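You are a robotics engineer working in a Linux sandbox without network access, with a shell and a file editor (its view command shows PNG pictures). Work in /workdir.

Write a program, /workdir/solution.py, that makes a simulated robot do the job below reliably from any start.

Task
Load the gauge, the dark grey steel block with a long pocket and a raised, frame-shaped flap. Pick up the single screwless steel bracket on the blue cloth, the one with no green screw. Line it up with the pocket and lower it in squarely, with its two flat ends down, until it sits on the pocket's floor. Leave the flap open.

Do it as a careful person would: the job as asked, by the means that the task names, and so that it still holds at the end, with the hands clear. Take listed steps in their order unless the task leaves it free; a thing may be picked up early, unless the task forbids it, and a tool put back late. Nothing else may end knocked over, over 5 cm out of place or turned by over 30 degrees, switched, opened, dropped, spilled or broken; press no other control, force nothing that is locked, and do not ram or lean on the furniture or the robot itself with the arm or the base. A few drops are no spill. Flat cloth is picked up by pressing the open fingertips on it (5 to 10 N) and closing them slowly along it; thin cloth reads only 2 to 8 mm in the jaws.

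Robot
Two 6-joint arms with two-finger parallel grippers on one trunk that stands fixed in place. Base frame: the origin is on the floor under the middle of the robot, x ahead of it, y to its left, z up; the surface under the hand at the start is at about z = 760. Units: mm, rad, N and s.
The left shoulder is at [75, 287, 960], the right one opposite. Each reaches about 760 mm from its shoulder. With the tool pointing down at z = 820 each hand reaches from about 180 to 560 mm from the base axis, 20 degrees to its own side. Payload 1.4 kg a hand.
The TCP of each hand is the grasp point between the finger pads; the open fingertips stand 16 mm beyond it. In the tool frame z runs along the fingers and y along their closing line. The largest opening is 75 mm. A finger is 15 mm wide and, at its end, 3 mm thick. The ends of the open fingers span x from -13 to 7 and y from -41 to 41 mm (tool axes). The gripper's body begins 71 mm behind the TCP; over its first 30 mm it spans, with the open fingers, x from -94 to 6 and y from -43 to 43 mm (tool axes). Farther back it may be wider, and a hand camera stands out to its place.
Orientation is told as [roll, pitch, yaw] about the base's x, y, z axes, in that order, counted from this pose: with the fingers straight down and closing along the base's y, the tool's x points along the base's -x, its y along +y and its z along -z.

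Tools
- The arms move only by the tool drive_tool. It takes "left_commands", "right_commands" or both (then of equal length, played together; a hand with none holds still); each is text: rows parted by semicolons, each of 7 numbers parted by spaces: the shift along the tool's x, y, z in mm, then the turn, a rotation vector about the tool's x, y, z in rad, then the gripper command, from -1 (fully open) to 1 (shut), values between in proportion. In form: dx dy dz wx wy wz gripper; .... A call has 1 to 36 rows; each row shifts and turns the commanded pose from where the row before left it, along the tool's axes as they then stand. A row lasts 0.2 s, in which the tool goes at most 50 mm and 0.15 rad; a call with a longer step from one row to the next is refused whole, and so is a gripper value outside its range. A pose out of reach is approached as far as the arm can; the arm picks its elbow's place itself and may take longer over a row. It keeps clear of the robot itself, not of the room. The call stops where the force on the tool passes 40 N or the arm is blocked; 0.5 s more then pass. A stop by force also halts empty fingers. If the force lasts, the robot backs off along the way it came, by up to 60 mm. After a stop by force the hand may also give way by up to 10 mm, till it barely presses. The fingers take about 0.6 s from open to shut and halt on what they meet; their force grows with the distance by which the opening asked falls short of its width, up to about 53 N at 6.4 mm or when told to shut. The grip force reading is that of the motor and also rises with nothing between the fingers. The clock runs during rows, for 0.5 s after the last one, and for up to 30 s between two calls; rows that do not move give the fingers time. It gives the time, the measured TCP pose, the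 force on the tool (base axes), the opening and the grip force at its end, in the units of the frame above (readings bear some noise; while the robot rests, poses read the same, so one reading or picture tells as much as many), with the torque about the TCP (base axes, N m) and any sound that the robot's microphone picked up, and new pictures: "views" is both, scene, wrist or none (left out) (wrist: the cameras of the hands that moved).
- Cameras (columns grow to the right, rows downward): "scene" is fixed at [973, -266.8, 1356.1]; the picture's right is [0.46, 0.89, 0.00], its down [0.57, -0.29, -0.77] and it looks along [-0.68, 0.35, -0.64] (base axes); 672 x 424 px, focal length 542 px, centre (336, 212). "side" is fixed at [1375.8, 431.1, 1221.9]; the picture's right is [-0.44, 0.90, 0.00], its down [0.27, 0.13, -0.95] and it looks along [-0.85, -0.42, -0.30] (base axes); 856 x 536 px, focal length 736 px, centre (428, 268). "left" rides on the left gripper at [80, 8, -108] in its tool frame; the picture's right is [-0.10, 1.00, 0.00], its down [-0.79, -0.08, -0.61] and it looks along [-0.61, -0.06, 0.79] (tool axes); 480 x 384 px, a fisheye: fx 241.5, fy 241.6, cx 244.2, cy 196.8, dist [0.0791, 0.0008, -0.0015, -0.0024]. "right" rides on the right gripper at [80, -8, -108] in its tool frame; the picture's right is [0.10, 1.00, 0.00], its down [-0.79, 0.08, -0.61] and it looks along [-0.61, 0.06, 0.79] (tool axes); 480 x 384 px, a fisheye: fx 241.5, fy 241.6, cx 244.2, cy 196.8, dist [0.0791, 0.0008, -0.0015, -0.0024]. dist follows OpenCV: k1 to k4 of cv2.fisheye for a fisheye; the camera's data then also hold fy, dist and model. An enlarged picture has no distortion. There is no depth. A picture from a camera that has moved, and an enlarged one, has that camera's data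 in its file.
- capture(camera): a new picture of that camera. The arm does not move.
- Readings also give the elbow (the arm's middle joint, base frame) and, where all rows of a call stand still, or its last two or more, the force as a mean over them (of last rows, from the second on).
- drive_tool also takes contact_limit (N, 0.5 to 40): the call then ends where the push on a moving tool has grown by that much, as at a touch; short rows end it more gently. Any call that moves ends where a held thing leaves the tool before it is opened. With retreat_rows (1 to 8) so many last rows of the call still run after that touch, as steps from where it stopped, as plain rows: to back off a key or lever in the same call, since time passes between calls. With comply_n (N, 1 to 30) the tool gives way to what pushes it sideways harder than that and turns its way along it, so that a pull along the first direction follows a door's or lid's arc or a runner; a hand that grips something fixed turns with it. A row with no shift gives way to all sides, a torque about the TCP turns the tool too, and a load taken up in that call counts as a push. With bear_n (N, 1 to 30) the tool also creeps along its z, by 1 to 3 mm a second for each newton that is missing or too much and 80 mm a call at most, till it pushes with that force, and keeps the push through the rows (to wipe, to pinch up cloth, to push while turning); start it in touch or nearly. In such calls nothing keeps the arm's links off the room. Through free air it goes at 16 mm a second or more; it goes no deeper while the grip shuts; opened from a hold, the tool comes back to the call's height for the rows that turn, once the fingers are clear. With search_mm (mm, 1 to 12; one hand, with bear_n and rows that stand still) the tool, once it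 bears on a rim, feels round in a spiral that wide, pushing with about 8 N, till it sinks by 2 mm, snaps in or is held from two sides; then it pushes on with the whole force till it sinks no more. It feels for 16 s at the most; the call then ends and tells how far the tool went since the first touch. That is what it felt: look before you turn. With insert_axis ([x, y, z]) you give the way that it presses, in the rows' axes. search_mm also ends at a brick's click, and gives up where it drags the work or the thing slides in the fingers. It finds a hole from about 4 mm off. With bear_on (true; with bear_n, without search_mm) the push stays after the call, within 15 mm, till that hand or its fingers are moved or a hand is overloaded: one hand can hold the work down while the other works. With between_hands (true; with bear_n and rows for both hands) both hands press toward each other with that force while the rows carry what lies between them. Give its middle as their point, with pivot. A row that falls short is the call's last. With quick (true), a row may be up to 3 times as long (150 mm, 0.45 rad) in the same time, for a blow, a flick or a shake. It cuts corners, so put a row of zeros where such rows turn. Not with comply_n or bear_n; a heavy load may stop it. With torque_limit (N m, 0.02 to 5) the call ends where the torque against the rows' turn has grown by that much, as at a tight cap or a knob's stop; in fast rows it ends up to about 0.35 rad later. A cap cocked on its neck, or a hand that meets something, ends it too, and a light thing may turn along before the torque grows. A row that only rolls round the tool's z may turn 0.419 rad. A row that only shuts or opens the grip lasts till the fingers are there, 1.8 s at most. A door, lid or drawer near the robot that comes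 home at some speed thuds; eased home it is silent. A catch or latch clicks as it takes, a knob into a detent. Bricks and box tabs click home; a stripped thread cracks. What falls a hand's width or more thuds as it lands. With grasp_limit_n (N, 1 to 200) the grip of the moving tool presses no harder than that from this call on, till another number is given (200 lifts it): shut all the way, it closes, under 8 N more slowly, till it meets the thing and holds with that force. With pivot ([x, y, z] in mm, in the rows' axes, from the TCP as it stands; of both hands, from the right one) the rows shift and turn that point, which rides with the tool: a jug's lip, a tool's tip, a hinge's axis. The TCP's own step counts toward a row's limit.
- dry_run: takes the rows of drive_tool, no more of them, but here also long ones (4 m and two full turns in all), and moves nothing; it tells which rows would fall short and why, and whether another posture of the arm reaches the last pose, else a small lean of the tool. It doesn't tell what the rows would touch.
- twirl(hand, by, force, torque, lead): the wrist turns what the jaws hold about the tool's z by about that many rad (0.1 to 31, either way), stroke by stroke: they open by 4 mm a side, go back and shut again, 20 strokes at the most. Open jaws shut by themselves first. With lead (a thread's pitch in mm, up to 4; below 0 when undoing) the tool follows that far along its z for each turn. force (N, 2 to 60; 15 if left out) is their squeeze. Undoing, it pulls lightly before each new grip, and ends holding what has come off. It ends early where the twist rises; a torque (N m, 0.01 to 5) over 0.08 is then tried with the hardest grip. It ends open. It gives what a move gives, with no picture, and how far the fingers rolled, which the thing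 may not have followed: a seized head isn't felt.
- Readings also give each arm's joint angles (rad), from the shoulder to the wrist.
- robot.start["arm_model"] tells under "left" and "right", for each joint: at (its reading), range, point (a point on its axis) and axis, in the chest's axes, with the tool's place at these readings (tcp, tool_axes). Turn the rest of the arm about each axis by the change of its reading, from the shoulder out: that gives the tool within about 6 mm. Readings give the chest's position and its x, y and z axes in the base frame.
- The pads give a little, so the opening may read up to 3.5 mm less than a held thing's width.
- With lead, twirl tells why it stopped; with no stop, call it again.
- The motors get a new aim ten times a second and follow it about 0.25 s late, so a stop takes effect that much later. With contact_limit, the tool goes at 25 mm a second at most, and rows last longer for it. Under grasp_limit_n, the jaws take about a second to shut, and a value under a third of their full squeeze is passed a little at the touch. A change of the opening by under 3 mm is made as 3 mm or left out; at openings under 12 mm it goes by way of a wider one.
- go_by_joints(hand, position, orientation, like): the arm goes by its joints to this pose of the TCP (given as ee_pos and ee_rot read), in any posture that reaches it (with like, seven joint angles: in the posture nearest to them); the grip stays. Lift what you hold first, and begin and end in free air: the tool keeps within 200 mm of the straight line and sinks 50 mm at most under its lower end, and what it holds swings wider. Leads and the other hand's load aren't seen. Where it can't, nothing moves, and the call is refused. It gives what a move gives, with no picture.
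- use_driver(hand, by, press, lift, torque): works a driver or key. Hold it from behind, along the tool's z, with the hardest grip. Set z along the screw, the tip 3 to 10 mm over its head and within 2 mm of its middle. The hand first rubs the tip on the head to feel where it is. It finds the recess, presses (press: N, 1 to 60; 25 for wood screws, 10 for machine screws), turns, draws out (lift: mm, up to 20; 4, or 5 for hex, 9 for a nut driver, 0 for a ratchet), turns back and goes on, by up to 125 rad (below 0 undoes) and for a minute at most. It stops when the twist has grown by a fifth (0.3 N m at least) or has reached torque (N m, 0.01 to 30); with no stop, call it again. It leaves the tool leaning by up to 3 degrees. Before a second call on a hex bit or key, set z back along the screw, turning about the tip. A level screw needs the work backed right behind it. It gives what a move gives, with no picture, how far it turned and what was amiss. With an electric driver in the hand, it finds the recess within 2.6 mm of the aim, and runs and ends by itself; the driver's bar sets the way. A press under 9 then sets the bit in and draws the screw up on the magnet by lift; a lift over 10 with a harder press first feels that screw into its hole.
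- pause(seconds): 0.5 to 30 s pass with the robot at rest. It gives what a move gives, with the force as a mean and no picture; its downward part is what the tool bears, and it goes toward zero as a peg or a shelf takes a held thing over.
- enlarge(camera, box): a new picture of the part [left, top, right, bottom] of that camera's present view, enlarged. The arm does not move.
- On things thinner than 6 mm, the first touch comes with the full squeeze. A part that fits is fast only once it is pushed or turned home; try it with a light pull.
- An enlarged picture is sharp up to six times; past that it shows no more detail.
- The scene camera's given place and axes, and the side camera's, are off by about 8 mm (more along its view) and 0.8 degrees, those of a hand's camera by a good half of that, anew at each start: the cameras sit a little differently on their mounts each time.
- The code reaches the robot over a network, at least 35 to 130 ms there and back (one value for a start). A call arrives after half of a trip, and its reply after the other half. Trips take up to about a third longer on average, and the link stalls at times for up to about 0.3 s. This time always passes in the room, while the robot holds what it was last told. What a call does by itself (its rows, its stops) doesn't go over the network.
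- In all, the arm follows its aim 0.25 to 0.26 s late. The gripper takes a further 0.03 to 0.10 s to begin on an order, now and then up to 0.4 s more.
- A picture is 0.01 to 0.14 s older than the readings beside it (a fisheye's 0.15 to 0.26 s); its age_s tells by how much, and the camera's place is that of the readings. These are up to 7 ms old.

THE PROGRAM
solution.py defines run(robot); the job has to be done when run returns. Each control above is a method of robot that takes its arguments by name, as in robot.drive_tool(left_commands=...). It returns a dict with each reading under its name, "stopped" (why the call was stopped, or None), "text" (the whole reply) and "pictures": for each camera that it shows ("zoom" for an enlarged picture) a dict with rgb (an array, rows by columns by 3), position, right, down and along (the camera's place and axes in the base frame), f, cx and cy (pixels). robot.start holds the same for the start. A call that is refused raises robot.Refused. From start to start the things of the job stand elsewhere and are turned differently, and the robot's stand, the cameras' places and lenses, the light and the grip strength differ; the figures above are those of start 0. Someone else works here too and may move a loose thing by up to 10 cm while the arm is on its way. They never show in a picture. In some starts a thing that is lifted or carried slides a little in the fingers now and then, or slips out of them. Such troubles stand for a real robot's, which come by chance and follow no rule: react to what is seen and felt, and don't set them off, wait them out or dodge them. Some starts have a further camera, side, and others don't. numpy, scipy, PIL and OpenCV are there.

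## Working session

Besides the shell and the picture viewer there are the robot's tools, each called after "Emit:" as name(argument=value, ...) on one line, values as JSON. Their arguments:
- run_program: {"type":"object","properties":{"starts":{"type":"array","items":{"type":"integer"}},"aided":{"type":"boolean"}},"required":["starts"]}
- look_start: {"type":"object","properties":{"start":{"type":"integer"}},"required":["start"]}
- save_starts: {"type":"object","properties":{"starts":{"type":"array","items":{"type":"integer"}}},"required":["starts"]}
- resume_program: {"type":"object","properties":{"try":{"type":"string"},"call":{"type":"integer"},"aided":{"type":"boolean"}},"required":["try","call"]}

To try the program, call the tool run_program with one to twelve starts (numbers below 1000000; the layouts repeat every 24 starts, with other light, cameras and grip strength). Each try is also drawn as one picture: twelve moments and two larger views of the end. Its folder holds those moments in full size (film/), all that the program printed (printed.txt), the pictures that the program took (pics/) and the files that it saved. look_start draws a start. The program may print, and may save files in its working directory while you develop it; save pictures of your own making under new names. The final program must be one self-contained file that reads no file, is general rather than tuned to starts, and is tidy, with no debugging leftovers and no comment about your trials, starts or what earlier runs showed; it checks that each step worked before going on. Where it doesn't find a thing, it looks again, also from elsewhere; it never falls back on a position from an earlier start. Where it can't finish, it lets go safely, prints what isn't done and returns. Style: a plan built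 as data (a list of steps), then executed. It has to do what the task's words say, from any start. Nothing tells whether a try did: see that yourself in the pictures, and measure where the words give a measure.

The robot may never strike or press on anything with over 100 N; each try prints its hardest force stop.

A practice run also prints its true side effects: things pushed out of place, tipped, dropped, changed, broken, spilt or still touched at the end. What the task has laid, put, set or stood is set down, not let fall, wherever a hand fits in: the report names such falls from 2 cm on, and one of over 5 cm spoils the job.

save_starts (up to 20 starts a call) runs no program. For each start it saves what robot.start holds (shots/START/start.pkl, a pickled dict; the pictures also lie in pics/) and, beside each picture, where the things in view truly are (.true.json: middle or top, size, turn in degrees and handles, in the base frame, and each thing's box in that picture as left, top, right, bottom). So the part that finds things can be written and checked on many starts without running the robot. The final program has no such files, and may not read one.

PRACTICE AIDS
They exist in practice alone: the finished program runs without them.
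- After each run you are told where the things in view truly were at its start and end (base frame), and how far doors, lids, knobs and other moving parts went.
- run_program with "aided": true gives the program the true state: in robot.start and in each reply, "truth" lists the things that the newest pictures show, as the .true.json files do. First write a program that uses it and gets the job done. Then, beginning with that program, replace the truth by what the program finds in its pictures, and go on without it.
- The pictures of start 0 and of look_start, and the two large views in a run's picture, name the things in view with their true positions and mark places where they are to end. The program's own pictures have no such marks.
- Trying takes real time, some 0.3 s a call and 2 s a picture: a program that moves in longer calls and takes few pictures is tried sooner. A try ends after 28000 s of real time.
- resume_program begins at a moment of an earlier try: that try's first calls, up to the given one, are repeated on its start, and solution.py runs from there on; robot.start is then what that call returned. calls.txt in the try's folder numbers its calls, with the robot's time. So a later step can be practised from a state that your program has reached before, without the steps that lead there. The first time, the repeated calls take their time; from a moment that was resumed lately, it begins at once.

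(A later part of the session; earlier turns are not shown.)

```bash
cd /workdir && cat parts/p3_track.py parts/p4_search.py
```

```text
# ----------------------------------------------------------------------------
# Fitting a model's edges to pictures
# ----------------------------------------------------------------------------

def blueness(rgb):
    return (rgb[..., 2] - rgb[..., 0]) / (rgb[..., 2] + rgb[..., 0] + 12.0)


class View:
    """One picture with its lens; place is where its camera is said to be."""

    def __init__(self, picture):
        self.lens = picture
        self.rgb = np.asarray(picture["rgb"], np.float32)
        self.size = np.array(self.rgb.shape[1::-1])
        u, _, vt = np.linalg.svd(np.c_[picture["right"], picture["down"], picture["along"]])
        self.place = pose(u @ vt, picture["position"])
        self._blurred = {}

    def project(self, points):
        """Pixel indices of points given in the camera's axes."""
        lens = self.lens
        if lens.get("dist") is None:
            flat = points[..., :2] / np.maximum(points[..., 2:], 1.0)
        else:
            radius = norm(points[..., :2], axis=-1, keepdims=True) + 1e-9
            angle = np.arctan2(radius, points[..., 2:])
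            bent = angle * np.polyval([*lens["dist"][::-1], 1.0], angle * angle)
            flat = points[..., :2] * (bent / radius)
        return flat * [lens["f"], lens.get("fy", lens["f"])] + [lens["cx"] - 0.5, lens["cy"] - 0.5]

    def shows(self, pixels, margin=0):
        return np.all((pixels >= margin) & (pixels <= self.size - 1 - margin), axis=-1)

    def blurred(self, sigma):
        sigma = max(0.5, round(2 * sigma) / 2)
        if sigma not in self._blurred:
            self._blurred[sigma] = cv2.GaussianBlur(self.rgb, (0, 0), sigma)
        return self._blurred[sigma]


def sample(image, pixels):
    pixels = pixels.astype(np.float32)
    return cv2.remap(image, pixels[..., 0], pixels[..., 1], cv2.INTER_LINEAR,
                     borderMode=cv2.BORDER_REPLICATE)


def hidden(points, blockers):
    """Which points (camera axes) lie behind one of the (solids, their frame) pairs."""
    result = np.zeros(len(points), bool)
    for solids, frame in blockers:
        back = inv(frame)
        eye, rays = back[:3, 3], points @ back[:3, :3].T
        for planes in solids:
            rate = rays @ planes[:, :3].T + 1e-12
            cut = -(planes[:, :3] @ eye + planes[:, 3]) / rate
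            enter = np.where(rate < 0, cut, 0).max(axis=1)
            leave = np.where(rate > 0, cut, 1).min(axis=1)
            result |= np.maximum(enter, 0) < np.minimum(leave, 1)
    return result


def edge_points(model, frame):
    """The model's edge samples as seen from the camera: place, direction and outward side."""
    points = apply(frame, model.points)
    along = model.along @ frame[:3, :3].T
    out = unit(np.cross(along, points))
    out *= np.where(np.sum(out * (model.outward @ frame[:3, :3].T), axis=1) < 0, -1, 1)[:, None]
    return points + out * model.radius[:, None], along, out


def visible_edges(model, frame, blockers):
    points, _, out = edge_points(model, frame)
    facing = -model.face * (unit(points) @ frame[:3, 2])
    result = facing > np.choose(model.kind.astype(int), (-1, 0.03, 0.4, 0.15, 0.4))
    points, out, outline = points[result], out[result], model.kind[result] == OUTLINE
    own = [(model.solids, frame)]
    stretch = np.where(outline, 3.0, 1 - 0.4 / norm(points, axis=1))[:, None]
    seen = ~hidden((points + 0.5 * out) * stretch, own)
    seen &= ~hidden((points + 1.2 * out) * stretch, own) | ~outline
    for side in (-1.6, 1.6):
        seen &= ~hidden(points + side * out, blockers)
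    result[np.flatnonzero(result)] = seen
    return result


def match_edges(model, frame, view, seen, reach, on_cloth):
    """Seeks each edge sample within reach (mm) across its edge.

    Gives the samples' numbers, the pixels found, the normals, pixels per mm, strengths, and
    how wide the sheet's cut face shows: either of its borders may be the edge that is found.
    """
    points, along, out = edge_points(model, frame)
    pixels = view.project(points)
    index = np.flatnonzero(seen & view.shows(pixels, 4) & (points[:, 2] > 15))
    if len(index) == 0:
        return None
    points, pixels = points[index], pixels[index]
    tangent = unit(view.project(points + 0.1 * along[index]) - pixels)
    normal = tangent[:, ::-1] * [1, -1]
    scale = np.sum((view.project(points + 0.1 * out[index]) - pixels) * normal, axis=1) * 10
    normal *= np.sign(scale)[:, None]
    scale = np.abs(scale)
    wall = (SHEET * np.maximum(-model.face * (out @ frame[:3, 2]), 0) * (model.kind == FACE_EDGE))[index]
    stride = max(0.6, (reach + wall.max()) * np.median(scale) / 12)
    steps = np.arange(-24, 25)
    image = view.blurred(0.7 * stride)
    line = pixels[:, None] + (steps * stride)[None, :, None] * normal[:, None]
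    colours = sum(sample(image, line + side * stride * tangent[:, None]) for side in (-2, 0, 2)) / 3

    def at(values, offset):
        return values[:, 11 + offset:38 + offset]

    grey, blue = colours.mean(axis=2), blueness(colours)
    wide = 2 if stride > 1 else 3
    response = norm(at(colours, 1) - at(colours, -1), axis=2) / np.sqrt(at(grey, 0) + 20) / 2
    if on_cloth:
        response *= np.clip((at(blue, wide) - at(blue, -wide) - 0.04) / 0.2, 0, 1)
    half = int(np.clip(round(0.7 * np.median(scale) / stride), 2, 11))
    soft = cv2.GaussianBlur(grey, (15, 1), half / 2.5)
    ridge = (at(soft, 0) - np.maximum(at(soft, half), at(soft, -half))) / (at(soft, 0) + 20)
    crest = (2 * at(soft, 0) - at(soft, half) - at(soft, -half)) / 40
    response = np.where((model.kind[index] == STROKE)[:, None], crest * (ridge > 0.03), response)

    peaks = (response[:, 1:-1] >= response[:, :-2]) & (response[:, 1:-1] > response[:, 2:])
    offsets = steps[12:37] * stride
    span = np.maximum(reach * scale, 2.0)[:, None]
    apart = np.minimum(np.abs(offsets), np.abs(offsets - (wall * scale)[:, None])) / span
    merit = np.sqrt(np.maximum(response[:, 1:-1], 0)) * peaks * np.exp(-apart ** 2)
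    merit *= (apart <= 1.3) & (response[:, 1:-1] > 0.2)
    rows, best = np.arange(len(index)), merit.argmax(axis=1)
    before, top, after = (response[rows, best + k] for k in range(3))
    fine = np.clip(0.5 * (after - before) / np.maximum(2 * top - before - after, 1e-6), -0.5, 0.5)
    found = pixels + (offsets[best] + fine * stride)[:, None] * normal
    strength = np.clip(top, 0, 1) * (merit[rows, best] > 0)
    return index, found, normal, scale, strength, wall


# A model's frame in camera axes, with the share and the count of its edge samples that were found.
Fit = namedtuple("Fit", "frame share count", defaults=(0.0, 0))


def best_of(*fits):
    return max(fits, key=lambda fit: fit.share * min(1.0, fit.count / 80))


def support(fit):
    return fit.share * fit.count


def fit_model(model, guess, views, reaches, blockers=(), on_cloth=True, trust=(15.0, 0.15)):
    """Refines guess over pictures from one camera place, with ever shorter reaches (mm).

    trust says how far guess may be off (mm, rad): one pair, or six values in axes whose z is upright.
    """
    sigmas = np.repeat(trust, 6 // len(trust))
    axes = np.kron(np.eye(2), (guess @ inv(model.rest))[:3, :3])
    prior = axes @ np.diag(1 / sigmas ** 2) @ axes.T
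    frame, result = guess, Fit(guess)
    for reach in reaches:
        seen = visible_edges(model, frame, blockers) & ~((model.kind == SEAM) & on_cloth)
        points = edge_points(model, frame)[0]
        parts = []
        for view in views:
            match = match_edges(model, frame, view, seen, reach, on_cloth)
            if match is None:
                continue
            index, found, normal, scale, strength, wall = match
            pixels = view.project(points[index])
            pull = np.stack([np.sum((view.project(points[index] + 0.01 * axis) - pixels) * normal, axis=1)
                             for axis in np.eye(3)], axis=1) / (0.01 * scale[:, None])
            parts.append((np.c_[pull, np.cross(points[index] - frame[:3, 3], pull)],
                          np.sum((found - pixels) * normal, axis=1) / scale, strength,
                          np.hypot(0.4 / scale, model.slack[index]), wall, model.family[index]))
        if not parts:
            return Fit(guess)
        slopes, found, strengths, noise, walls, family = map(np.concatenate, zip(*parts))
        step, drift = np.zeros(6), gap(guess, frame)
        for width in (0.6, 0.4, 0.25, 0.2, 0.15):
            coarse = width * reach > 0.2
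            misses = found - walls * (0.5 if coarse else found - slopes @ step > walls / 2)
            tolerance = np.maximum(width * reach, 1.5 * noise + coarse * walls)
            weights = strengths / (1 + ((misses - slopes @ step) / tolerance) ** 2) ** 2
            weights /= (2 * tolerance) ** 2
            firmness = slopes.T @ (slopes * weights[:, None]) + prior
            step = np.linalg.solve(firmness, slopes.T @ (weights * misses) - prior @ drift)
        frame = nudged(frame, step)
        left = found - slopes @ step
        good = (np.minimum(np.abs(left), np.abs(left - walls)) < 2.5 * noise) & (strengths > 0)
        votes = np.minimum(1.0, 50 / np.bincount(family)[family])
        result = Fit(frame, np.average(good, weights=votes), int(good.sum()))
    return result


# ----------------------------------------------------------------------------
# Searching the cloth for a shape
# ----------------------------------------------------------------------------

WORK_AREA = ((230.0, 830.0), (-480.0, 420.0))


def table_map(view, camera, xs, ys):
    """Per point of the table: 0 where the picture shows cloth, 1 where something else, 0.5 if unseen."""
    x, y = np.meshgrid(xs, ys)
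    points = apply(inv(camera), np.stack([x, y, np.full_like(x, TABLE_Z)], axis=-1))
    pixels = view.project(points)
    blue = blueness(view.blurred(0.5))
    cloth = np.median(blue[blue > 0.25]) if np.any(blue > 0.25) else 0.5
    other = np.clip((0.7 - blue / cloth) / 0.35, 0, 1).astype(np.float32)
    seen = view.shows(pixels) & (points[..., 2] > 10)
    return np.where(seen, sample(other, np.clip(pixels, -9, 9999)), 0.5).astype(np.float32)


def silhouette_kernel(model, frame, eye, cell):
    """Weights that reward other colours inside the model's shadow from eye, and cloth around it."""
    shadows = []
    for body in model.bodies:
        rays = apply(frame, body) - eye
        reach = (TABLE_Z - eye[2]) / np.minimum(rays[:, 2:], -1.0)
        shadows.append(np.clip((eye + rays * reach - frame[:3, 3])[:, :2], -190, 190) / cell)
    rim = int(round(5 / cell))
    half = int(np.abs(np.vstack(shadows)).max()) + rim + 2
    inside = np.zeros((2 * half + 1,) * 2, np.uint8)
    for shadow in shadows:
        cv2.fillConvexPoly(inside, cv2.convexHull(np.round(shadow + half).astype(np.int32)), 1)
    ring = cv2.dilate(inside, np.ones((2 * rim + 1,) * 2, np.uint8)) - inside
    return (inside / inside.sum() - ring / max(ring.sum(), 1)).astype(np.float32), half


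def search(model, view, camera, area, count, tile=150.0):
    """The likeliest frames for the model standing on the cloth."""
    cell = 2.5 if model is GAUGE else 1.5
    border = int(200 / cell) + 4
    xs, ys = (np.arange(-border, (high - low) / cell + border) * cell + low for low, high in area)
    table = table_map(view, camera, xs, ys)
    side, hits = int(tile / cell), []
    for i, j in product(range(border, len(xs) - border, side), range(border, len(ys) - border, side)):
        i_end, j_end = min(i + side, len(xs) - border), min(j + side, len(ys) - border)
        nearby = table[j - 20:j_end + 20, i - 20:i_end + 20]
        if (nearby > 0.6).sum() < 20 or (nearby < 0.4).sum() < 20:
            continue
        middle = shift(xs[(i + i_end) // 2], ys[(j + j_end) // 2], TABLE_Z)
        for yaw in np.arange(0, 360, 6) * DEG:
            kernel, half = silhouette_kernel(model, middle @ turn(z=yaw) @ model.rest, camera[:3, 3], cell)
            patch = table[j - half:j_end + half, i - half:i_end + half]
            _, score, _, (u, v) = cv2.minMaxLoc(cv2.matchTemplate(patch, kernel, cv2.TM_CCORR))
            hits.append((score, xs[i + u], ys[j + v], yaw))
    best = []
    for score, x, y, yaw in sorted(hits, reverse=True):
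        if score < 0.3 or len(best) == count:
            break
        if all(np.hypot(x - x1, y - y1) > 25 or abs(wrapped(yaw - yaw1)) > 0.5 for _, x1, y1, yaw1 in best):
            best.append((score, x, y, yaw))
    return [shift(x, y, TABLE_Z) @ turn(z=yaw) @ model.rest for _, x, y, yaw in best]


def edge_maps(view, spread):
    """For each of eight directions, how plainly an edge runs that way within spread pixels of each pixel."""
    down, right = np.gradient(np.sqrt(view.blurred(1.5) + 20), axis=(0, 1))
    maps = []
    for angle in np.arange(8) * np.pi / 8:
        along = norm(right * np.cos(angle) + down * np.sin(angle), axis=2)
        across = norm(down * np.cos(angle) - right * np.sin(angle), axis=2)
        near = cv2.dilate(np.clip((across - 3 * along) / 0.15, 0, 1), np.ones((2 * spread + 1,) * 2))
        maps.append(cv2.blur(near, (spread, spread)) - 0.5 * cv2.blur(near, (12 * spread, 12 * spread)))
    return np.array(maps)


def search_anyhow(view, camera, near, margin, count):
    """The likeliest frames (camera axes) for a bracket that lies or leans within margin of a frame."""
    maps = edge_maps(view, max(1, round(1.2 * view.lens["f"] / norm(gap(camera, near)[:3]))))
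    steps = np.arange(-margin, margin + 1, 2.0)
    offsets = box(steps, steps, (0, 7, 14)) @ camera[:3, :3]
    hits = []
    for yaw, roll in product(np.arange(-42, 43, 3) * DEG, np.arange(-120, 121, 12) * DEG):
        frame = inv(camera) @ shift(*near[:2, 3], TABLE_Z) @ turn(z=yaw_of(near) + yaw) @ on_edge(roll)
        seen = np.flatnonzero(visible_edges(BRACKET, frame, ()))[::4]
        points, along, _ = (each[seen] for each in edge_points(BRACKET, frame))
        across, down = (view.project(points + along) - view.project(points)).T
        directions = np.round(np.arctan2(down, across) * 8 / np.pi).astype(int) % 8
        pixels = np.clip(view.project(points + offsets[:, None]), 0, view.size - 1).astype(int)
        scores = maps[directions, pixels[..., 1], pixels[..., 0]].sum(axis=1) / (len(seen) + 30)
        hits.append((scores.max(), shift(*offsets[scores.argmax()]) @ frame))
    return [frame for _, frame in sorted(hits, key=lambda hit: -hit[0])[:count]]
```

```bash
cd /workdir && cat parts/p5_kin.py parts/p6_hand.py
```

```text
# ----------------------------------------------------------------------------
# Reach and clearance
# ----------------------------------------------------------------------------

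DOWN = pose(np.diag([-1.0, 1.0, -1.0]))
SHOULDER = 1            # the joint that lifts the arm
TRUNK_FRONT = 150.0     # the robot keeps a hand's camera ahead of this x
CAMERA_HOUSING = box((-15, 100), (-22, 22), (-134, -102))
WRIST_SOLIDS = [solid(CAMERA_HOUSING), solid(box((-84, -4), (-40, 40), (-270, -101)))]


def bounds(tools, points):
    """The least x, y and z of points that ride with the tool, for each tool frame."""
    tools = np.reshape(tools, (-1, 4, 4))
    return (tools[:, :3, :3] @ points.T).min(axis=2) + tools[:, :3, 3]


class Arm:
    """An arm's kinematics, for many poses at once."""

    def __init__(self, reading, side):
        model = reading["arm_model"][side]
        chest = pose(np.transpose(reading["chest axes"]), reading["chest position"])
        real = norm(model["axis"], axis=1) > 0.5
        self.at = np.array(model["at"])[real]
        self.limits = np.array(model["range"])[real]
        self.points = apply(chest, model["point"])[real]
        self.axes = unit(np.array(model["axis"])[real] @ chest[:3, :3].T)
        self.tool = chest @ pose(np.transpose(model["tool_axes"]), model["tcp"])

    def forward(self, angles):
        """Tool frames, and each joint's point and axis."""
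        frames = np.tile(np.eye(4), (len(angles), 1, 1))
        points, axes = [], []
        for point, axis, change in zip(self.points, self.axes, (angles - self.at).T):
            points.append(frames[:, :3, :3] @ point + frames[:, :3, 3])
            axes.append(frames[:, :3, :3] @ axis)
            joint = np.tile(np.eye(4), (len(angles), 1, 1))
            joint[:, :3, :3] = Rotation.from_rotvec(change[:, None] * axis).as_matrix()
            joint[:, :3, 3] = point - joint[:, :3, :3] @ point
            frames = frames @ joint
        return frames @ self.tool, np.stack(points, 1), np.stack(axes, 1)

    def solve(self, goals):
        """Joint angles for the tool frames, and whether these are met."""
        goals = np.reshape(goals, (-1, 4, 4))
        angles = np.tile(self.at, (len(goals), 1))
        for _ in range(16):
            tools, points, axes = self.forward(angles)
            twist = Rotation.from_matrix(goals[:, :3, :3] @ tools[:, :3, :3].transpose(0, 2, 1))
            miss = np.c_[(goals[:, :3, 3] - tools[:, :3, 3]) / 300, twist.as_rotvec()]
            rates = np.concatenate([np.cross(axes, tools[:, None, :3, 3] - points) / 300, axes], axis=2)
            damped = rates @ rates.transpose(0, 2, 1) + 1e-3 * np.eye(6)
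            step = np.linalg.solve(damped, rates @ miss[..., None])[..., 0]
            angles = angles + step / np.maximum(1, norm(step, axis=1, keepdims=True) / 0.5)
            angles = np.clip(angles, *(self.limits + [-0.3, 0.3]).T)
        return angles, norm(miss, axis=1) < 1e-3

    def ease(self, goals):
        """How far (rad) each tool frame is from a joint's limit, a stretched elbow or the trunk."""
        angles, met = self.solve(goals)
        points = self.forward(angles)[1]
        bones = norm(points[:, 2] - points[:, 1], axis=1) + norm(points[:, 3] - points[:, 2], axis=1)
        spare = (bones - norm(points[:, 3] - points[:, 1], axis=1)) / 220
        room = np.minimum(angles - self.limits[:, 0], self.limits[:, 1] - angles).min(axis=1)
        ahead = (bounds(goals, CAMERA_HOUSING)[:, 0] - TRUNK_FRONT) / 130
        return np.where(met, np.min([room, spare, ahead], axis=0), -1.0)


GAUGE_SKIN = np.vstack([GAUGE.points[GAUGE.kind == OUTLINE][::4], GAUGE.corners,
                        apply(FLAP, box(range(-40, 41, 10), (0,), range(10, 61, 10))),
                        box(range(-60, 61, 15), (-25, -18.3, 18.3), (0,))])
FLAP_SKIN = GAUGE_SKIN[GAUGE_SKIN[:, 2] > 10]


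def distance(frames, solids, points):
    """The least distance (at the safe side) from the points to solids that ride with each frame."""
    frames = np.reshape(frames, (-1, 4, 4))
    local = ((points - frames[:, None, :3, 3]) @ frames[:, :3, :3]).astype(np.float32)
    least = np.full(len(frames), np.inf)
    for planes in solids:
        planes = planes.astype(np.float32)
        outside = reduce(np.maximum, (local @ plane[:3] + plane[3] for plane in planes))
        least = np.minimum(least, outside.min(axis=1))
    return least


def clearance(tools, opening, gauge, skin=GAUGE_SKIN):
    """The gap between the hand and the gauge with its flap."""
    return distance(tools, hand_model(round(opening)).solids + WRIST_SOLIDS, apply(gauge, skin))


def as_vector(tool):
    """A tool frame as the robot tells it: x, y, z, roll, pitch, yaw."""
    return np.r_[tool[:3, 3], Rotation.from_matrix((tool @ DOWN)[:3, :3]).as_euler("xyz")]


def as_tool(vector):
    return pose(Rotation.from_euler("xyz", vector[3:]).as_matrix(), vector[:3]) @ DOWN


def trace(start, vias, goal, pitch=20.0):
    """Tool frames along straight legs through the via points, turning evenly on the way."""
    start, goal = as_vector(start), as_vector(goal)
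    places = np.array([start[:3], *vias, goal[:3]])
    across = np.r_[0, np.cumsum(norm(np.diff(places[:, :2], axis=0), axis=1) + 0.01)]
    knots = np.c_[places, start[3:] + np.outer(across / across[-1], goal[3:] - start[3:])]
    vectors = []
    for first, last in zip(knots, knots[1:]):
        count = 1 + int(max(norm((last - first)[:3]), 200 * norm((last - first)[3:])) / pitch)
        vectors += list(np.linspace(first, last, count + 1)[1:])
    return np.array([as_tool(vector) for vector in vectors])


def route(hand, goal, gauge):
    """A way for the hand to goal that keeps off the flap; a load goes round it, low over the cloth."""
    start = hand.tool()
    ends = np.array([start[:3, 3], goal[:3, 3]])

    def room(tools):
        gaps = clearance(tools, max(hand.opening, hand.value("gripper_width")), gauge, FLAP_SKIN)
        if hand.load is not None:
            gaps = np.minimum(gaps, distance(tools @ hand.load, BRACKET.solids, apply(gauge, FLAP_SKIN)))
        return gaps

    def beside(radius, angle):
        return np.r_[apply(gauge, [radius * np.cos(angle), 30 + radius * np.sin(angle), 0])[:2], ends[:, 2].max()]

    ways = [[]]
    if hand.load is not None:
        for radius, angle in product((120, 160, 210, 260), np.arange(0, 360, 20) * DEG):
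            ways.append([beside(radius, angle)])
            for arc in (-3.2, -2.1, -1.0, 1.0, 2.1, 3.2):
                ways.append([beside(radius, angle + part) for part in np.linspace(0, arc, 4)])
        ways.sort(key=lambda vias: norm(np.diff([ends[0], *vias, ends[1]], axis=0), axis=1).sum())
    off_flap = np.sign(apply(inv(gauge @ FLAP), ends)[:, 1:2]) * gauge[:2, 1]
    for top, inward, aside in product((TABLE_Z + 160, TABLE_Z + 200), (0, 0.2, 0.4), (0, 45)):
        places = ends[:, :2] + inward * (hand.home - ends[:, :2]) + aside * off_flap
        first, last = np.c_[places, np.maximum(ends[:, 2], top)]
        ways += [[first, last], [first, np.r_[hand.home, top], last]]

    end_room = room(np.array([start, goal]))
    least_ease = min(0.04, hand.ease([start, goal]).min() - 0.02)
    for slope, vias in product((0.15, 0.03), ways):
        tools = trace(start, vias, goal)
        away = norm(tools[:, None, :3, 3] - ends, axis=2)
        needed = np.minimum(30.0, (np.minimum(0.8 * end_room, end_room - 1) + slope * away).min(axis=1))
        if all(np.all(room(tools[::k]) > needed[::k]) and np.all(hand.ease(tools[::k]) > least_ease) for k in (5, 1)):
            return tools
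    return None


# ----------------------------------------------------------------------------
# Ways to hold the bracket
# ----------------------------------------------------------------------------

# frame is the tool's in the bracket's; seats tells whether the grip is steady enough for the pocket;
# laid is the bracket's frame over the cloth when this grip lets go of it there.
Grip = namedtuple("Grip", "kind frame opening width force cost seats laid", defaults=(np.eye(4),))


def over_tips(attitude, place):
    """The tool frame whose fingertips have their middle over the place and reach down to it."""
    tips = apply(attitude, [[6, 0, 16], [-5.5, 0, 16]])
    return shift(*place - np.r_[tips.mean(axis=0)[:2], tips[:, 2].min()]) @ attitude


def upright_grips():
    """Across the bridge beside its tab, or lengthwise by the legs; leaning gives the arm more reach."""
    grips = []
    for yaw, lean in product((0, np.pi), range(0, 49, 4)):
        leaning = DOWN @ turn(y=-lean * DEG)
        for x, side, twist in product((-14, 25), (0, -6, 6, -13, 13), (0, -12, 12)):
            frame = shift(x, 0, BRIDGE_TOP - SHEET / 2) @ turn(z=yaw + twist * DEG) @ turn(side * DEG) @ leaning
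            cost = abs(lean - 12) / 70 + (side / 11) ** 2 + abs(twist) / 15 + 0.8 * (x > 0)
            grips.append(Grip(("across", yaw), frame @ shift(z=-8.5), 32.0, 2 * BRIDGE_HALF[1],
                              15 if abs(side) > 8 else 200, cost, x < 0 and abs(side) < 8 and twist == 0))
        frame = over_tips(turn(z=yaw + np.pi / 2) @ leaning, (0, 0, 6))
        grips.append(Grip(("lengthwise", yaw), frame, FULL_OPENING, 2 * BRIDGE_HALF[0],
                          200, 0.3 + abs(lean - 12) / 120, True))
    return grips


def righting_grips():
    """For a bracket on its side, by the legs.

    The hand leans toward the bridge to take it and the other way to set it down on the edges of
    its flat ends, from where it rocks onto them.
    """
    grips = []
    for roll, (lean, back) in product(SIDE_ROLLS, ((46, 36), (42, 36), (-29, 50), (-24, 50))):
        side, rest = np.sign(roll), on_edge(roll)
        attitude = turn(z=side * np.sign(lean) * np.pi / 2) @ DOWN @ turn(y=-lean * DEG)
        frame = inv(rest) @ over_tips(attitude, apply(rest, (0, 0, 15)) - (0, 0, 5))
        left = roll - side * (abs(lean) + back) * DEG
        grips.append(Grip(("righting", lean > 0), frame, FULL_OPENING, 2 * BRIDGE_HALF[0],
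                          200, 2 * abs(left), False, on_edge(left)))
    return grips


GRIPS = upright_grips() + righting_grips()


def loosened(grip):
    """The opening at which the fingers let go."""
    return min(FULL_OPENING, grip.width + 14)


# ----------------------------------------------------------------------------
# Cameras and hands
# ----------------------------------------------------------------------------

AROUND = sorted(product((-1, 0, 1), repeat=2), key=norm)
LEAST_PLAY = np.outer((-1, 1), np.full(6, 0.008))   # the lags (rad) that the joints' friction alone can hold


class Setback(Exception):
    """A step did not work; the job looks again and plans anew."""


def enlarged(robot, camera, whole, points, margin):
    """A list with a close view of the points (camera axes; margin in mm), empty if out of sight."""
    pixels = whole.project(points)
    pad = margin * whole.lens["f"] / norm(points.mean(axis=0))
    border = 0 if whole.lens.get("dist") is None else np.array([50, 15])
    low = np.maximum(pixels.min(axis=0) - pad, border).astype(int)
    high = np.minimum(pixels.max(axis=0) + pad, whole.size - border).astype(int)
    if min(high - low) < 16:
        return []
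    return [View(robot.enlarge(camera=camera, box=[*low.tolist(), *high.tolist()])["pictures"]["zoom"])]


def scattered_fit(model, guess, views, spread, blockers=(), on_cloth=True, trust=(15.0, 0.15)):
    """The best fit from guesses scattered by spread (mm) across the line of sight."""
    sight = unit(guess[:3, 3])
    across = unit(np.cross(sight, [0, 1, 0]))
    best = Fit(guess)
    for a, b in AROUND:
        start = shift(*spread * (a * across + b * np.cross(sight, across))) @ guess
        fit = fit_model(model, start, views, (1.2 * spread, spread), blockers, on_cloth, (trust[0], trust[1] / 10))
        best = best_of(best, fit_model(model, fit.frame, views, np.geomspace(spread, 1, 5), blockers, on_cloth, trust))
        if best.share > (0.75 if on_cloth else 0.9):
            break
    return best


def near_fits(model, guess, views, blockers, trust):
    """Yields fits for a thing whose place is known within some millimetres."""
    yield fit_model(model, guess, views, (3, 2.2), blockers, model is GAUGE, trust)
    for depth in (0, -3, 3) if model is GAUGE else ():
        yield Fit(shift(*depth * unit(guess[:3, 3])) @ guess)
    for spread, on_cloth in ((2.0, False), (4.0, True), (4.0, False)):
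        yield scattered_fit(model, guess, views, spread, blockers, on_cloth, trust)


def rough_fits(model, guess, views, blockers, camera, margin):
    """Yields fits for a thing on the cloth from guesses ever farther off, up to twice the margin."""
    yield scattered_fit(model, guess, views, 4.0, blockers)
    for a, b in AROUND:
        start = guess @ inv(model.rest) @ shift(0.6 * margin * a, 0.6 * margin * b) @ model.rest
        fit = fit_model(model, start, views, (14, 10, 7, 5), blockers, trust=(20, 20, 5, 0.02, 0.02, 0.04))
        yield fit_model(model, fit.frame, views, (4, 3, 2), blockers)
    area = [(middle - 2 * margin, middle + 2 * margin) for middle in (camera @ guess)[:2, 3]]
    for frame in search(model, views[0], camera, area, 2):
        yield scattered_fit(model, inv(camera) @ frame, views, 5.0, blockers)


def fallen_fits(guess, views, blockers, camera, margin):
    """Yields fits for a bracket that may have come to lie on something, within margin of the guess."""
    yield fit_model(BRACKET, guess, views, (3, 2.2), blockers, False)
    for frame in search_anyhow(views[0], camera, camera @ guess, margin, 25):
        yield fit_model(BRACKET, frame, views, (2.5, 2), blockers, False)


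def polished(model, fit, views, blockers=(), trust=(15.0, 0.15)):
    """The fit made exact on all edges, whatever lies behind them."""
    return fit_model(model, fit.frame, views, (1.5, 1, 0.7, 0.5), blockers, False, trust)


def first_sound(model, fits, views, blockers):
    """The first of the fits that is sound once polished, or else the best."""
    best = Fit(np.eye(4))
    for fit in fits:
        best = best_of(polished(model, fit, views, blockers), best)
        if best.share > 0.85 and best.count > 80:
            break
    return best


def is_sound(model, fit):
    return fit.share > (0.86 if model is BRIDGE else 0.68) and fit.count > 110


def either_way_round(model, fit, views, blockers):
    """The polished fit, turned by half a turn if more edges bear that out."""
    if model is GAUGE:
        fits, key = (fit, scattered_fit(model, fit.frame @ GAUGE_REVERSED, views, 5.0, blockers)), support
    else:
        fits, key = (fit, Fit(fit.frame @ HALF_TURN)), lambda each: support(each) + each.count
    return max((polished(model, each, views, blockers) for each in fits), key=key)


def followed(last, views, blockers):
    """The bracket's fit, left in its last frame unless it plainly has moved."""
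    still = fit_model(BRACKET, last, views, (0.5,), blockers, False, (0.01, 0.0002))
    moved = polished(BRACKET, still, views, blockers, (1.0, 0.02))
    if moved.share < 0.85:
        others = near_fits(BRACKET, last, views, blockers, (6.0, 0.15))
        moved = max(moved, first_sound(BRACKET, others, views, blockers), key=support)
    return moved if moved.share > still.share + 0.04 and moved.count > 0.9 * still.count else still


def levelled(camera, seen, model):
    """The frame of a thing that stands on the table, from the direction in which it is seen."""
    ground, eye = camera @ seen @ inv(model.rest), camera[:3, 3]
    middle = RIM_HEIGHT if model is GAUGE else BRIDGE_TOP
    ray = apply(ground, (0, 0, middle)) - eye
    x, y, _ = eye + ray * (TABLE_Z + middle - eye[2]) / ray[2]
    return shift(x, y, TABLE_Z) @ turn(z=yaw_of(ground)) @ model.rest


def has_green_screw(fit, view):
    outline = view.project(apply(fit.frame, box((-36, 36), (-16, 16), (0, 26))))
    inside = cv2.fillConvexPoly(np.zeros(view.rgb.shape[:2], np.uint8), cv2.convexHull(outline.astype(np.int32)), 1)
    red, green, blue = view.blurred(1.0)[inside > 0].T
    return np.mean(green > 1.2 * np.maximum(red, blue) + 8) > 0.004


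class Hand:
    """One arm with its gripper and camera.

    The motors' readings miss the true pose by a bias that changes with the posture; every
    sighting of a thing on the table renews it, so poses near that thing are exact.
    """

    def __init__(self, robot, side):
        self.robot, self.side, self.reply = robot, side, robot.start
        self.arm = Arm(robot.start, side)
        self.home = self.arm.points[0, :2] + [370, 0]
        self.aim = self.read()
        self.opening = FULL_OPENING
        self.bias = np.zeros(6)
        self.whole = View(robot.start["pictures"].get(side) or robot.capture(camera=side)["pictures"][side])
        self.mount = inv(self.read()) @ self.whole.place
        self.calibrated = False
        self.play = LEAST_PLAY
        self.tries = Counter()      # how often each kind of grip has been planned
        self.grip = None
        self.load = None            # the held bracket's frame in the tool frame

    def value(self, name):
        return self.reply[f"{self.side}_{name}"]

    def read(self):
        return as_tool(np.r_[self.value("ee_pos"), self.value("ee_rot")])

    def tool(self):
        return nudged(self.read(), self.bias)

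    def camera(self):
        return self.tool() @ self.mount

    def ease(self, tools):
        return self.arm.ease(nudged(tools, -self.bias))

    def cost(self, grip):
        """A kind of grip that has come to nothing more than once gives way to others."""
        return grip.cost + max(0, self.tries[grip.kind] - 1)

    def within_reach(self, tool):
        """The tool frame, drawn in toward the arm's easiest place as far as need be."""
        way = self.home - tool[:2, 3]
        tools = [shift(*part * way) @ tool for part in (0, 0.1, 0.2, 0.3)]
        return tools[np.argmax(np.minimum(self.ease(tools), 0.08))]

    def drive(self, aims, speed=25.0, rest=1, **options):
        """Sends the commanded pose through the aims at speed (mm a row); a stop is a setback."""
        grip = 1 - 2 * self.opening / FULL_OPENING
        rows, ends, start = [], [], self.aim
        for aim in list(aims) + [aims[-1] if len(aims) else start] * rest:
            step = gap(start, aim)
            count = max(1, int(np.ceil(max(norm(step[:3]), 200 * norm(step[3:])) / speed)))
            for _ in range(count):
                rows.append([*(step.reshape(2, 3) / count @ start[:3, :3]).ravel(), grip])
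                start = nudged(start, step / count)
                ends.append(start)
        for first in range(0, len(rows), 36):
            text = "; ".join(" ".join(f"{x:.6f}" for x in row) for row in rows[first:first + 36])
            self.reply = self.robot.drive_tool(**{f"{self.side}_commands": text}, **options)
            self.aim = ends[min(first + 36, len(rows)) - 1]
            lag = gap(self.aim, self.read())
            fell_short = "out of reach" in self.reply["text"] or norm(lag[:3]) > 45 or norm(lag[3:]) > 0.25
            if self.reply["stopped"] or fell_short:
                self.aim = self.read()
                raise Setback(f"the {self.side} hand stopped: {self.reply['stopped'] or 'it fell short'}")

    def move(self, goals, speed=25.0):
        """Goes through the true poses."""
        self.drive(nudged(goals, -self.bias), speed)

    def lags(self):
        """How far each joint trails its command."""
        commanded, measured = self.arm.solve([self.aim, self.read()])[0]
        return commanded - measured

    def feel_play(self):
        """Raises and lowers the arm a little to learn how far its shoulder trails either way."""
        angles, self.play = self.arm.solve(self.aim)[0], LEAST_PLAY.copy()
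        for way, change in enumerate((-0.045, 0.045)):
            angles[0, SHOULDER] += change
            self.drive(self.arm.forward(angles)[0], 4.0)
            self.play[way, SHOULDER] = self.lags()[SHOULDER]

    def note_play(self):
        """In free air, friction alone holds whatever lags there are."""
        self.play = np.sort([*self.play, self.lags()], axis=0)[::2]

    def creep(self, step, wiggle, may_rise):
        """A small step (see nudged), then a dying wiggle (rad) about the upright.

        The shoulder's play is taken up first, upward only if the hand may rise. A part of the strain
        beyond the joints' play is let off, so that the push stays light where steps go against a wall.
        """
        (before, after), met = self.arm.solve([self.aim, nudged(self.aim, step)])
        if not met.all():
            raise Setback(f"the {self.side} hand is at the end of its reach")
        lags, change = self.lags(), (after - before)[SHOULDER]
        within_play = np.clip(lags, *self.play)
        trim = 0.3 * (within_play - lags)
        if change > 0.002 or (may_rise and change < -0.002):
            slack = self.play[int(change > 0), SHOULDER] - within_play[SHOULDER]
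            trim[SHOULDER] += np.sign(slack) * max(0.0, 0.8 * abs(slack) - 0.003)
        aims = self.arm.forward(np.array([before, after]) + trim)[0]
        swings = [nudged(aims[1], [0, 0, 0, 0, 0, wiggle * part]) for part in (1, -1, 0.7, -0.5, 0) if wiggle]
        self.drive([*aims, *swings], 2.5)

    def settle(self, goal, within=1.2):
        """Works off what the soft joints leave between the hand and a true pose."""
        for _ in range(8):
            miss = gap(self.tool(), goal)
            if norm(miss[:3]) < within and norm(miss[3:]) < within * 0.012:
                return
            self.drive([nudged(self.aim, 0.8 * miss)], 8.0)

    def set_opening(self, opening, **options):
        self.opening = opening
        self.drive([], rest=3, **options)

    def holds(self):
        return self.grip is not None and -4.5 < self.value("gripper_width") - self.grip.width < 2.5

    def hold(self):
        """The grip as it truly is."""
        return self.grip._replace(frame=inv(self.load))

    def release(self):
        """Takes the strain off the arm, so that it doesn't spring aside, and opens the fingers."""
        self.drive([self.read()], 4.0)
        opening, self.load, self.grip = loosened(self.grip), None, None
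        self.set_opening(opening)

    def rise(self, height):
        tool = self.tool()
        goals = [shift(z=min(height, 50)) @ tool]
        if height > 50:
            goals.append(self.within_reach(shift(z=height) @ tool))
        self.move(goals, 10.0)

    def blockers(self, with_load=True):
        back = inv(self.mount)
        result = [(hand_model(round(self.value("gripper_width"))).solids, back)]
        if with_load and self.load is not None:
            result.append((BRACKET.solids, back @ self.load))
        return result

    def close_view(self, frame, points, margin):
        return enlarged(self.robot, self.side, self.whole, apply(frame, points), margin)

    def calibrate(self):
        """Finds where the camera sits on its mount from the outlines of the open fingers."""
        fingers, trust = hand_model(FULL_OPENING), (8.0, 0.006)
        rough = scattered_fit(fingers, inv(self.mount), [self.whole], 5.0, on_cloth=False, trust=trust)
        guess = rough.frame if rough.share > 0.7 else inv(self.mount)
        views = []
        for side in (-1, 1):
            views += self.close_view(guess, box((-20, 6), (side * 37, side * 48), (-20, 16)), 8)
        fine = scattered_fit(fingers, guess, views, 2.0, on_cloth=False, trust=trust)
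        self.calibrated = fine.share > 0.6
        self.mount = inv(fine.frame if self.calibrated else guess)

    def anchor(self, seen, model):
        """Renews the bias from a thing that stands on the table; gives that thing's frame."""
        ground = self.mount @ seen @ inv(model.rest)
        sensed = self.read() @ ground
        axis = np.cross(sensed[:3, 2], [0, 0, 1])
        self.bias = np.r_[0, 0, 0, unit(axis) * tilt_of(sensed)]
        self.bias[2] = TABLE_Z - (self.tool() @ ground)[2, 3]
        return self.tool() @ ground @ model.rest

    def sight(self, expected, margin, *models):
        """The frame of a thing on the cloth within margin (mm) of where it is expected, or None."""
        camera, blockers = self.camera(), self.blockers()
        guess, corners = inv(camera) @ expected, models[0].corners
        views = self.close_view(guess, corners[corners[:, 2] < 50], margin)
        for model in models if views else ():
            fit = first_sound(model, rough_fits(model, guess, views, blockers, camera, margin), views, blockers)
            if model is GAUGE and fit.share < 0.85:
                others = near_fits(model, fit.frame, views, blockers, (8.0, 0.1))
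                fit = best_of(fit, first_sound(model, others, views, blockers))
            fit = either_way_round(model, fit, views, blockers)
            if is_sound(model, fit) and model.tilt(camera @ fit.frame) < 0.2:
                return levelled(camera, fit.frame, model) if model is BRIDGE else self.anchor(fit.frame, model)
        return None

    def sight_fallen(self, expected, margin, gauge):
        """The frame of a bracket that lies or leans within margin (mm) of where it is expected, or None."""
        camera = self.camera()
        guess, blockers = inv(camera) @ expected, self.blockers() + [(HOLLOW_GAUGE, inv(camera) @ gauge)]
        views = self.close_view(guess, BRACKET.corners, margin)
        if not views:
            return None
        fit = first_sound(BRACKET, fallen_fits(guess, views, blockers, camera, margin), views, blockers)
        return camera @ fit.frame if is_sound(BRACKET, fit) and not has_green_screw(fit, views[0]) else None

    def between_jaws(self, expected):
        """The bracket's frame in the tool frame if it is seen near the expected one, else None."""
        guess, blockers = inv(self.mount) @ expected, self.blockers(False)
        views = self.close_view(guess, BRACKET.corners, 12)
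        for model, least in ((BRACKET, 0.72), (BRIDGE, 0.86)):
            fit = first_sound(model, near_fits(model, guess, views, blockers, (8.0, 0.2)), views, blockers)
            if fit.share > least and fit.count > 60:
                return self.mount @ fit.frame
        return None
```

```bash
cd /workdir && cat parts/dev1.py parts/dev2.py parts/x6.py parts/x7.py t11.py t21.py t26.py lib2.py sm.sh lg.sh
```

```text
# ---- development hooks
import pickle,time,os,traceback
np.set_printoptions(suppress=True,precision=2,linewidth=200)
LOGF=open('log.txt','w')
def log(*a): print(*a,file=LOGF,flush=True)
def six(T): return np.r_[T[:3,3],Rotation.from_matrix(T[:3,:3]).as_euler('xyz')/DEG]
def deg6(s): return np.r_[s[:3],s[3:]/DEG]
PICS={}
class Spy:
    def __init__(s,robot): s.r=robot;s.start=robot.start;s.n=0;s.truth={};s.note(robot.start);s.f=open('replies.txt','w')
    def note(s,r):
        for t in r.get('truth') or []: s.truth[t['name'].split()[0]]=t
    def __getattr__(s,k):
        def f(**kw):
            s.n+=1;r=getattr(s.r,k)(**kw);s.note(r)
            for p in r.get('pictures',{}).values(): p['n']=s.n;PICS[s.n]=p
            print('##',s.n,k,{a:str(b)[:80] for a,b in kw.items()},'\n',r['text'],file=s.f,flush=True)
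            return r
        return f
    def B(s): b=s.truth['screwless'];return shift(*b['centre'][:2],760)@turn(z=b['yaw']*DEG)
    def G(s): p=s.truth['pocket'];return shift(*p['top'][:2],775)@turn(z=p['yaw']*DEG)
FITS={};REG={}
_fit=fit_model
def fit_model(model,guess,views,reaches,blockers=(),*a,**k):
    f=_fit(model,guess,views,reaches,blockers,*a,**k);key='B' if model is BRACKET else 'R' if model is BRIDGE else 'G' if model is GAUGE else 'F'
    REG[id(f)]=(f,[(v.lens.get('n',0),key,(None,f.share,f.frame,list(blockers),f.count)) for v in views])
    for n,k,x in REG[id(f)][1]: FITS.setdefault(n,{})[k]=x
    return f
def dump(): pickle.dump((FITS,PICS),open('fits.pkl','wb'))
import sys
def _wrap(name,post=None):
    f=globals()[name]
    def g(*a,**k):
        t=time.process_time();log(R.n,'>>',name)
        try: r=f(*a,**k)
        except Exception as e: log(R.n,'!!',name,repr(e),truth());raise
        if post: post(r,*a)
        log(R.n,'<<',name,'cpu %.1f'%(time.process_time()-t),truth());return r
    globals()[name]=g
def truth():
    b=R.truth.get('screwless')
    return (b['centre'],b['yaw'],b['tilt'],b['foot_top_z']) if b else ''
def desc(a):
    if isinstance(a,Hand): return a.side
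    if isinstance(a,Grip): return 'grip w%.0f %s cost %.2f'%(a.width,deg6(as_vector(a.frame)).round(),a.cost)
    if isinstance(a,Entry): return 'entry %d %d'%(a.end,a.side)
    if isinstance(a,np.ndarray): return str(six(a).round())
    return str(a)
_wrap('make_plan',lambda r,job:[log('    plan',s.words,[desc(a) for a in s.arguments]) for s in job.plan[:-4]]+[log('    plan G',six(job.gauge),'B',six(job.bracket))])
for _n in('look_over','pick_up','set_down','line_up','lower_in','let_go','inspect'): _wrap(_n)
TR=[]
def _fw(r,j,h,e): log(R.n,'WAY',highest(r)<-2.5,h.side[0],'w%.0f'%h.grip.width,e.end,e.side,'ease %.2f'%h.arm.ease(h.aim)[0],''.join(TR));TR.clear()
_wrap('feel_way_in',_fw)
def _wm(cls,name,post):
    f=getattr(cls,name)
    def g(*a,**k):
        r=f(*a,**k);post(r,*a);return r
    setattr(cls,name,g)
_best=best_of
def best_of(*fits):
    b=_best(*fits)
    if id(b) in REG:
        for n,k,x in REG[id(b)][1]: FITS[n][k]=x
    return b
_fol=followed
def followed(*a): return best_of(_fol(*a))
_ewr=either_way_round
def either_way_round(*a): return best_of(_ewr(*a))
def sh(): return ' '.join('%s%.2f/%d'%(k,v[1],v[4]) for k,v in FITS.get(R.n,{}).items())
_wm(Hand,'sight',lambda r,h,e,*a:log(R.n,'sight',h.side,sh(),None if r is None else deg6(gap(e,r))[[0,1,5]].round(1),'bias',deg6(h.bias)[2:5].round(1)))
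_wm(Hand,'between_jaws',lambda r,h,e:log(R.n,'jaws',sh(),None if r is None else six(inv(e)@r).round(1),h.value('gripper_width')))
_wm(Hand,'calibrate',lambda r,h:log(R.n,'cal',sh(),six(h.mount).round(1)))
_wm(Hand,'feel_play',lambda r,h:log(R.n,'play',(h.play[:,1]*1e3).round()))
_wm(Job,'find_from_afar',lambda r,j,*m:log(R.n,'afar',sh(),None if r is None else six(r)[[0,1,5]].round()))
_wm(Job,'find_by_hand',lambda r,j,h,m:log(R.n,'byhand',h.side,sh(),None if r is None else six(r)))
LAST={}
def _m(r,j,h,e):
    LAST['t']='F %s lag %s'%((j.gauge[:3,:3].T@h.value('force')).round(),(h.lags()*1e3).round())
    if h.load is None: log(R.n,'measure',sh(),six(r))
_wm(Job,'measure',_m)
def _l(r,e,b):
    f=sys._getframe(3);st=f.f_locals.get('stage');k='-' if st is None else str([s is st for s in STAGES].index(True));TR.append(k)
    log(R.n,' L',k,sh(),r.round(1),LAST.get('t'),truth()[3] if truth() else '')
_wm(Entry,'lengths',_l)
PREPARATION[2]=PREPARATION[2]._replace(action=make_plan)
_run=run
def run(robot):
    global R
    R=Spy(robot);R.Refused=robot.Refused
    try: _run(R)
    finally: dump()
_wm(Hand,'sight_fallen',lambda r,h,e,m,g:(log(R.n,'fallen',h.side,sh(),None if r is None else six(inv(g)@r).round(),truth()),FALL.append(dict(pic=PICS.get(R.n),camera=h.camera(),last=e,margin=m,gauge=g,blockers=h.blockers(),truth=R.truth.get('screwless'),found=r)),pickle.dump(FALL,open('fall.pkl','wb'))))
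FALL=[]

# ---- drop experiment
_low=lower_in;DROPS=[0];ATTEMPTS=14
def lower_in(job,hand):
    if DROPS[0]>=5: return _low(job,hand)
    DROPS[0]+=1
    rng=np.random.default_rng(int(abs(R.start['pictures']['scene']['position'][0])*1000)%99991+DROPS[0])
    held=inv(job.gauge)@hand.tool()@hand.load;flip=turn(z=0 if held[0,0]>0 else np.pi)
    y=[rng.uniform(-3,3),rng.uniform(-14,-4),rng.uniform(-36,-14),rng.uniform(-54,-46),rng.uniform(-46,-38)][DROPS[0]-1]
    T=job.gauge@shift(rng.uniform(-4,4),y,rng.uniform(6,12) if y>-14 else rng.uniform(14,22))@turn(z=rng.uniform(-.05,.05))@turn(y=rng.uniform(-.05,.05))@flip
    hand.drive([nudged(hand.aim,gap(hand.tool(),T@inv(hand.load)))],6.0)
    hand.set_opening(loosened(hand.grip));R.capture(camera=hand.side)
    raise Setback('dropped at y %.0f'%y)
_wrap('lower_in')

# ---- best entries, repeated
def lower_in(job,hand):
    for k in range(7):
        held = inv(job.gauge) @ hand.tool() @ hand.load
        entry=best_entry(job,hand,[e for e in ENTRIES if (held @ e.flip)[0, 0] > 0])
        start = job.gauge @ shift(0, -10, 9) @ entry.frame(HOVER) @ inv(hand.load)
        hand.drive([nudged(hand.aim, gap(hand.tool(), start))], 4.0)
        if highest(feel_way_in(job, hand, entry))<-2.5 and k>=3: return
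        hand.drive([hand.read(), shift(z=20) @ hand.read()], 4.0)
        if abs(hand.load[1, 2]) > 0.15: raise Setback("the bracket has turned in the fingers")
    raise Setback("the bracket would not enter the pocket")
_wrap('lower_in')
ATTEMPTS=3
from lib2 import *
class Rb:
    def __init__(s,d): s.start=d
    def capture(s,camera): return s.start
def desc(a):
    if isinstance(a,Hand): return a.side[0]
    if isinstance(a,Grip): return 'w%.0f %s'%(a.width,','.join(map(str,(as_vector(a.frame)*[1,1,1,57.3,57.3,57.3]).round()[[0,3,4,5]].astype(int))))
    return ','.join(map(str,np.r_[a[:2,3],yaw_of(a)/DEG].round().astype(int)))
def rt(h,goal,G):
    r=route(h,goal,G);h.tool=lambda:goal
    return ' NOROUTE' if r is None else ' n%d'%len(r)+(' TOP' if h.load is not None and r[:,2,3].max()>880 else '')
def sim(d,B,G):
    j=Job(Rb(d));j.gauge=G;j.bracket=B
    try: make_plan(j);p=j.plan
    except Setback as e: return 'FAIL '+str(e)
    o=[]
    for st in p[:-3]:
        h=st.arguments[0]
        if st.action is look_over:
            T=h.within_reach(G@shift(0,-28,LOOK_HEIGHT)@st.arguments[1]);o.append('look %.2f'%h.ease(T)[0]+rt(h,T,G));continue
        o.append(' '.join(map(desc,st.arguments)))
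        if st.action is pick_up:
            g=st.arguments[1];h.load=None;o[-1]+=' e%.2f'%h.ease(B@g.frame)[0]+rt(h,h.within_reach(shift(z=LOOK_HEIGHT)@B@g.frame),G);T=shift(z=CARRY_HEIGHT)@B@g.frame;h.tool=lambda T=T:T;h.load=inv(g.frame);h.grip=g;h.opening=0;h.value=lambda n,g=g:g.width
        elif st.action is set_down: B=st.arguments[1];o[-1]+=rt(h,shift(z=CARRY_HEIGHT)@B@g.frame,G)
        else:
            e=best_entry(j,h);goal=G@WAITING@e.flip@g.frame
            o[-1]+=' %d,%d e%.2f %.2f room %.0f'%(e.end,e.side,h.ease(G@e.frame(STAGES[0].aim)@g.frame)[0],h.ease(goal)[0],clearance(G@shift(z=-6)@e.flip@g.frame,loosened(g),G)[0])+rt(h,goal,G)
    return ' | '.join(o)
if __name__=='__main__':
  for s in range(24):
    t=time.time();r=sim(*load(s));print(s,'%.0fs'%(time.time()-t),r)
from t11 import *
part=int(sys.argv[1]);rng=np.random.default_rng(part+int(sys.argv[2]))
for s in range(part,24,2):
    d,B,G=load(s);j=Job(Rb(d));j.gauge=G;j.bracket=B;make_plan(j)
    bases=[B]+j.spots
    for k in range(9):
        while True:
            a=rng.uniform(0,7);B2=shift(*rng.uniform(50,100)*np.array([np.cos(a),np.sin(a)]))@bases[k%len(bases)]@turn(z=rng.normal()*.1)
            if distance(G,GAUGE.solids,apply(B2,BRACKET.points))>8 and B2[0,3]<720: break
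        r=sim(d,B2,G)
        print(s,desc(B2),desc(inv(G)@B2),r,flush=True)
from lib2 import *
ims=[]
for d,T,ns in (('027_start155',(328,-73,-120),(201,203,212)),('027_start150',(350,-106,155),None)):
    P=runpics('runs/'+d);k=0;seenpos=[]
    for n in ns or [n for n in P if 82<n<260]:
        v=pic(P[n]);G=shift(T[0],T[1],760)@turn(z=T[2]*DEG);c=(inv(v.place)@G)[:3,3]
        if not ns and ('zoom' not in P[n] or norm(v.project(c)-v.size/2)>90 or any(norm(p-v.place[:3,3])<30 for p in seenpos)): continue
        seenpos.append(v.place[:3,3]);fs=[]
        for m in BRACKETS:
            g=inv(v.place)@G@shift(y=-apply(m.rest,(0,0,10))[1])@m.rest;t=time.time()
            f=first_sound(m,rough_fits(m,g,[v],[],v.place,25),[v],[]);f=either_way_round(m,f,[v],[]);fs.append((f.share,m,f))
            print(d,n,BRACKETS.index(m),'%.2f/%d'%f[1:],is_sound(m,f),'tilt %.0f'%(m.tilt(v.place@f.frame)/DEG),six(v.place@f.frame).round(),'%.1fs'%(time.time()-t))
        _,m,f=max(fs[:3],key=lambda x:x[0]);ims.append(draw(v,[(m,f.frame,[])],480/v.size[0]))
tile(ims[:8],'v/m.png',4)
import pickle,sys,json,glob,time
for f in sorted(x[15:-3] for x in glob.glob('/workdir/parts/p[0-9]*.py')): exec(open(f'/workdir/parts/{f}.py').read())
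from tile import tile
np.set_printoptions(suppress=True,precision=3,linewidth=200)
def draw(view,items,s=1):
    im=cv2.resize(view.rgb.astype(np.uint8),None,fx=s,fy=s,interpolation=cv2.INTER_CUBIC)
    for k,(m,F,bl) in enumerate(items):
        P=edge_points(m,F)[0][visible_edges(m,F,bl)]
        for u in (view.project(P)+.5)*s-.5: cv2.circle(im,tuple(int(round(x*16)) for x in np.clip(u,-999,9999)),12,[(255,0,0),(0,255,0),(255,255,0)][k],-1,cv2.LINE_AA,4)
    return im
def load(s):
    T={}
    for f in glob.glob(f'/workdir/shots/{s}/pics/*.true.json'):
        for t in json.load(open(f))['things']: T[t['name']]=t
    d=pickle.load(open(f'/workdir/shots/{s}/start.pkl','rb'))
    b=T['screwless steel bracket'];p=T['pocket of the gauge']
    return d,shift(*b['centre'][:2],760)@turn(z=b['yaw']*DEG),shift(*p['top'][:2],775)@turn(z=p['yaw']*DEG)
def six(T): return np.r_[T[:3,3],Rotation.from_matrix(T[:3,:3]).as_euler('xyz')/DEG]
import re,os
def runpics(d):
    calls=[l.split() for l in open(d+'/calls.txt') if re.match(r'\d+ ',l)]
    pc=[int(c[0]) for c in calls if c[3] in('enlarge','capture')]
    files=sorted((f for f in glob.glob(d+'/pics/*.png') if not f.split('/')[-1].startswith('000')),key=lambda f:int(f.split('/')[-1].split('_')[0]))
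    return dict(zip(pc,files))
def pic(f):
    p=json.load(open(f[:-3]+'json'));p['rgb']=cv2.imread(f)[...,::-1].copy();return View(p)
#!/bin/sh
# sm.sh [pattern] : summary of the last batch
b=$(ls /workdir/runs | tail -1 | cut -d_ -f1)
for d in $(ls -dv /workdir/runs/${b}_*); do echo "== ${d##*start}"; grep -E "${1:-WAY|!!|measure}" $d/log.txt | grep -v '>>' | sed 's/  */ /g; s/\[ /[/g; s/\.0\b//g; s/\. / /g; s/\.\]/]/g; s/ \]/]/g; s/, / /g' | cut -c1-170 | head -${2:-12}; done
#!/bin/sh
# lg.sh start [pattern]
d=$(ls -d /workdir/runs/*_start$1 | tail -1); echo "== $d"; cat $d/printed.txt | tail -8
grep -E "${2:-.}" $d/log.txt | grep -v '>>' | sed 's/  */ /g; s/\[ /[/g; s/\.0\b//g; s/\. / /g; s/\.\]/]/g; s/ \]/]/g; s/, / /g' | head -${3:-60}
```

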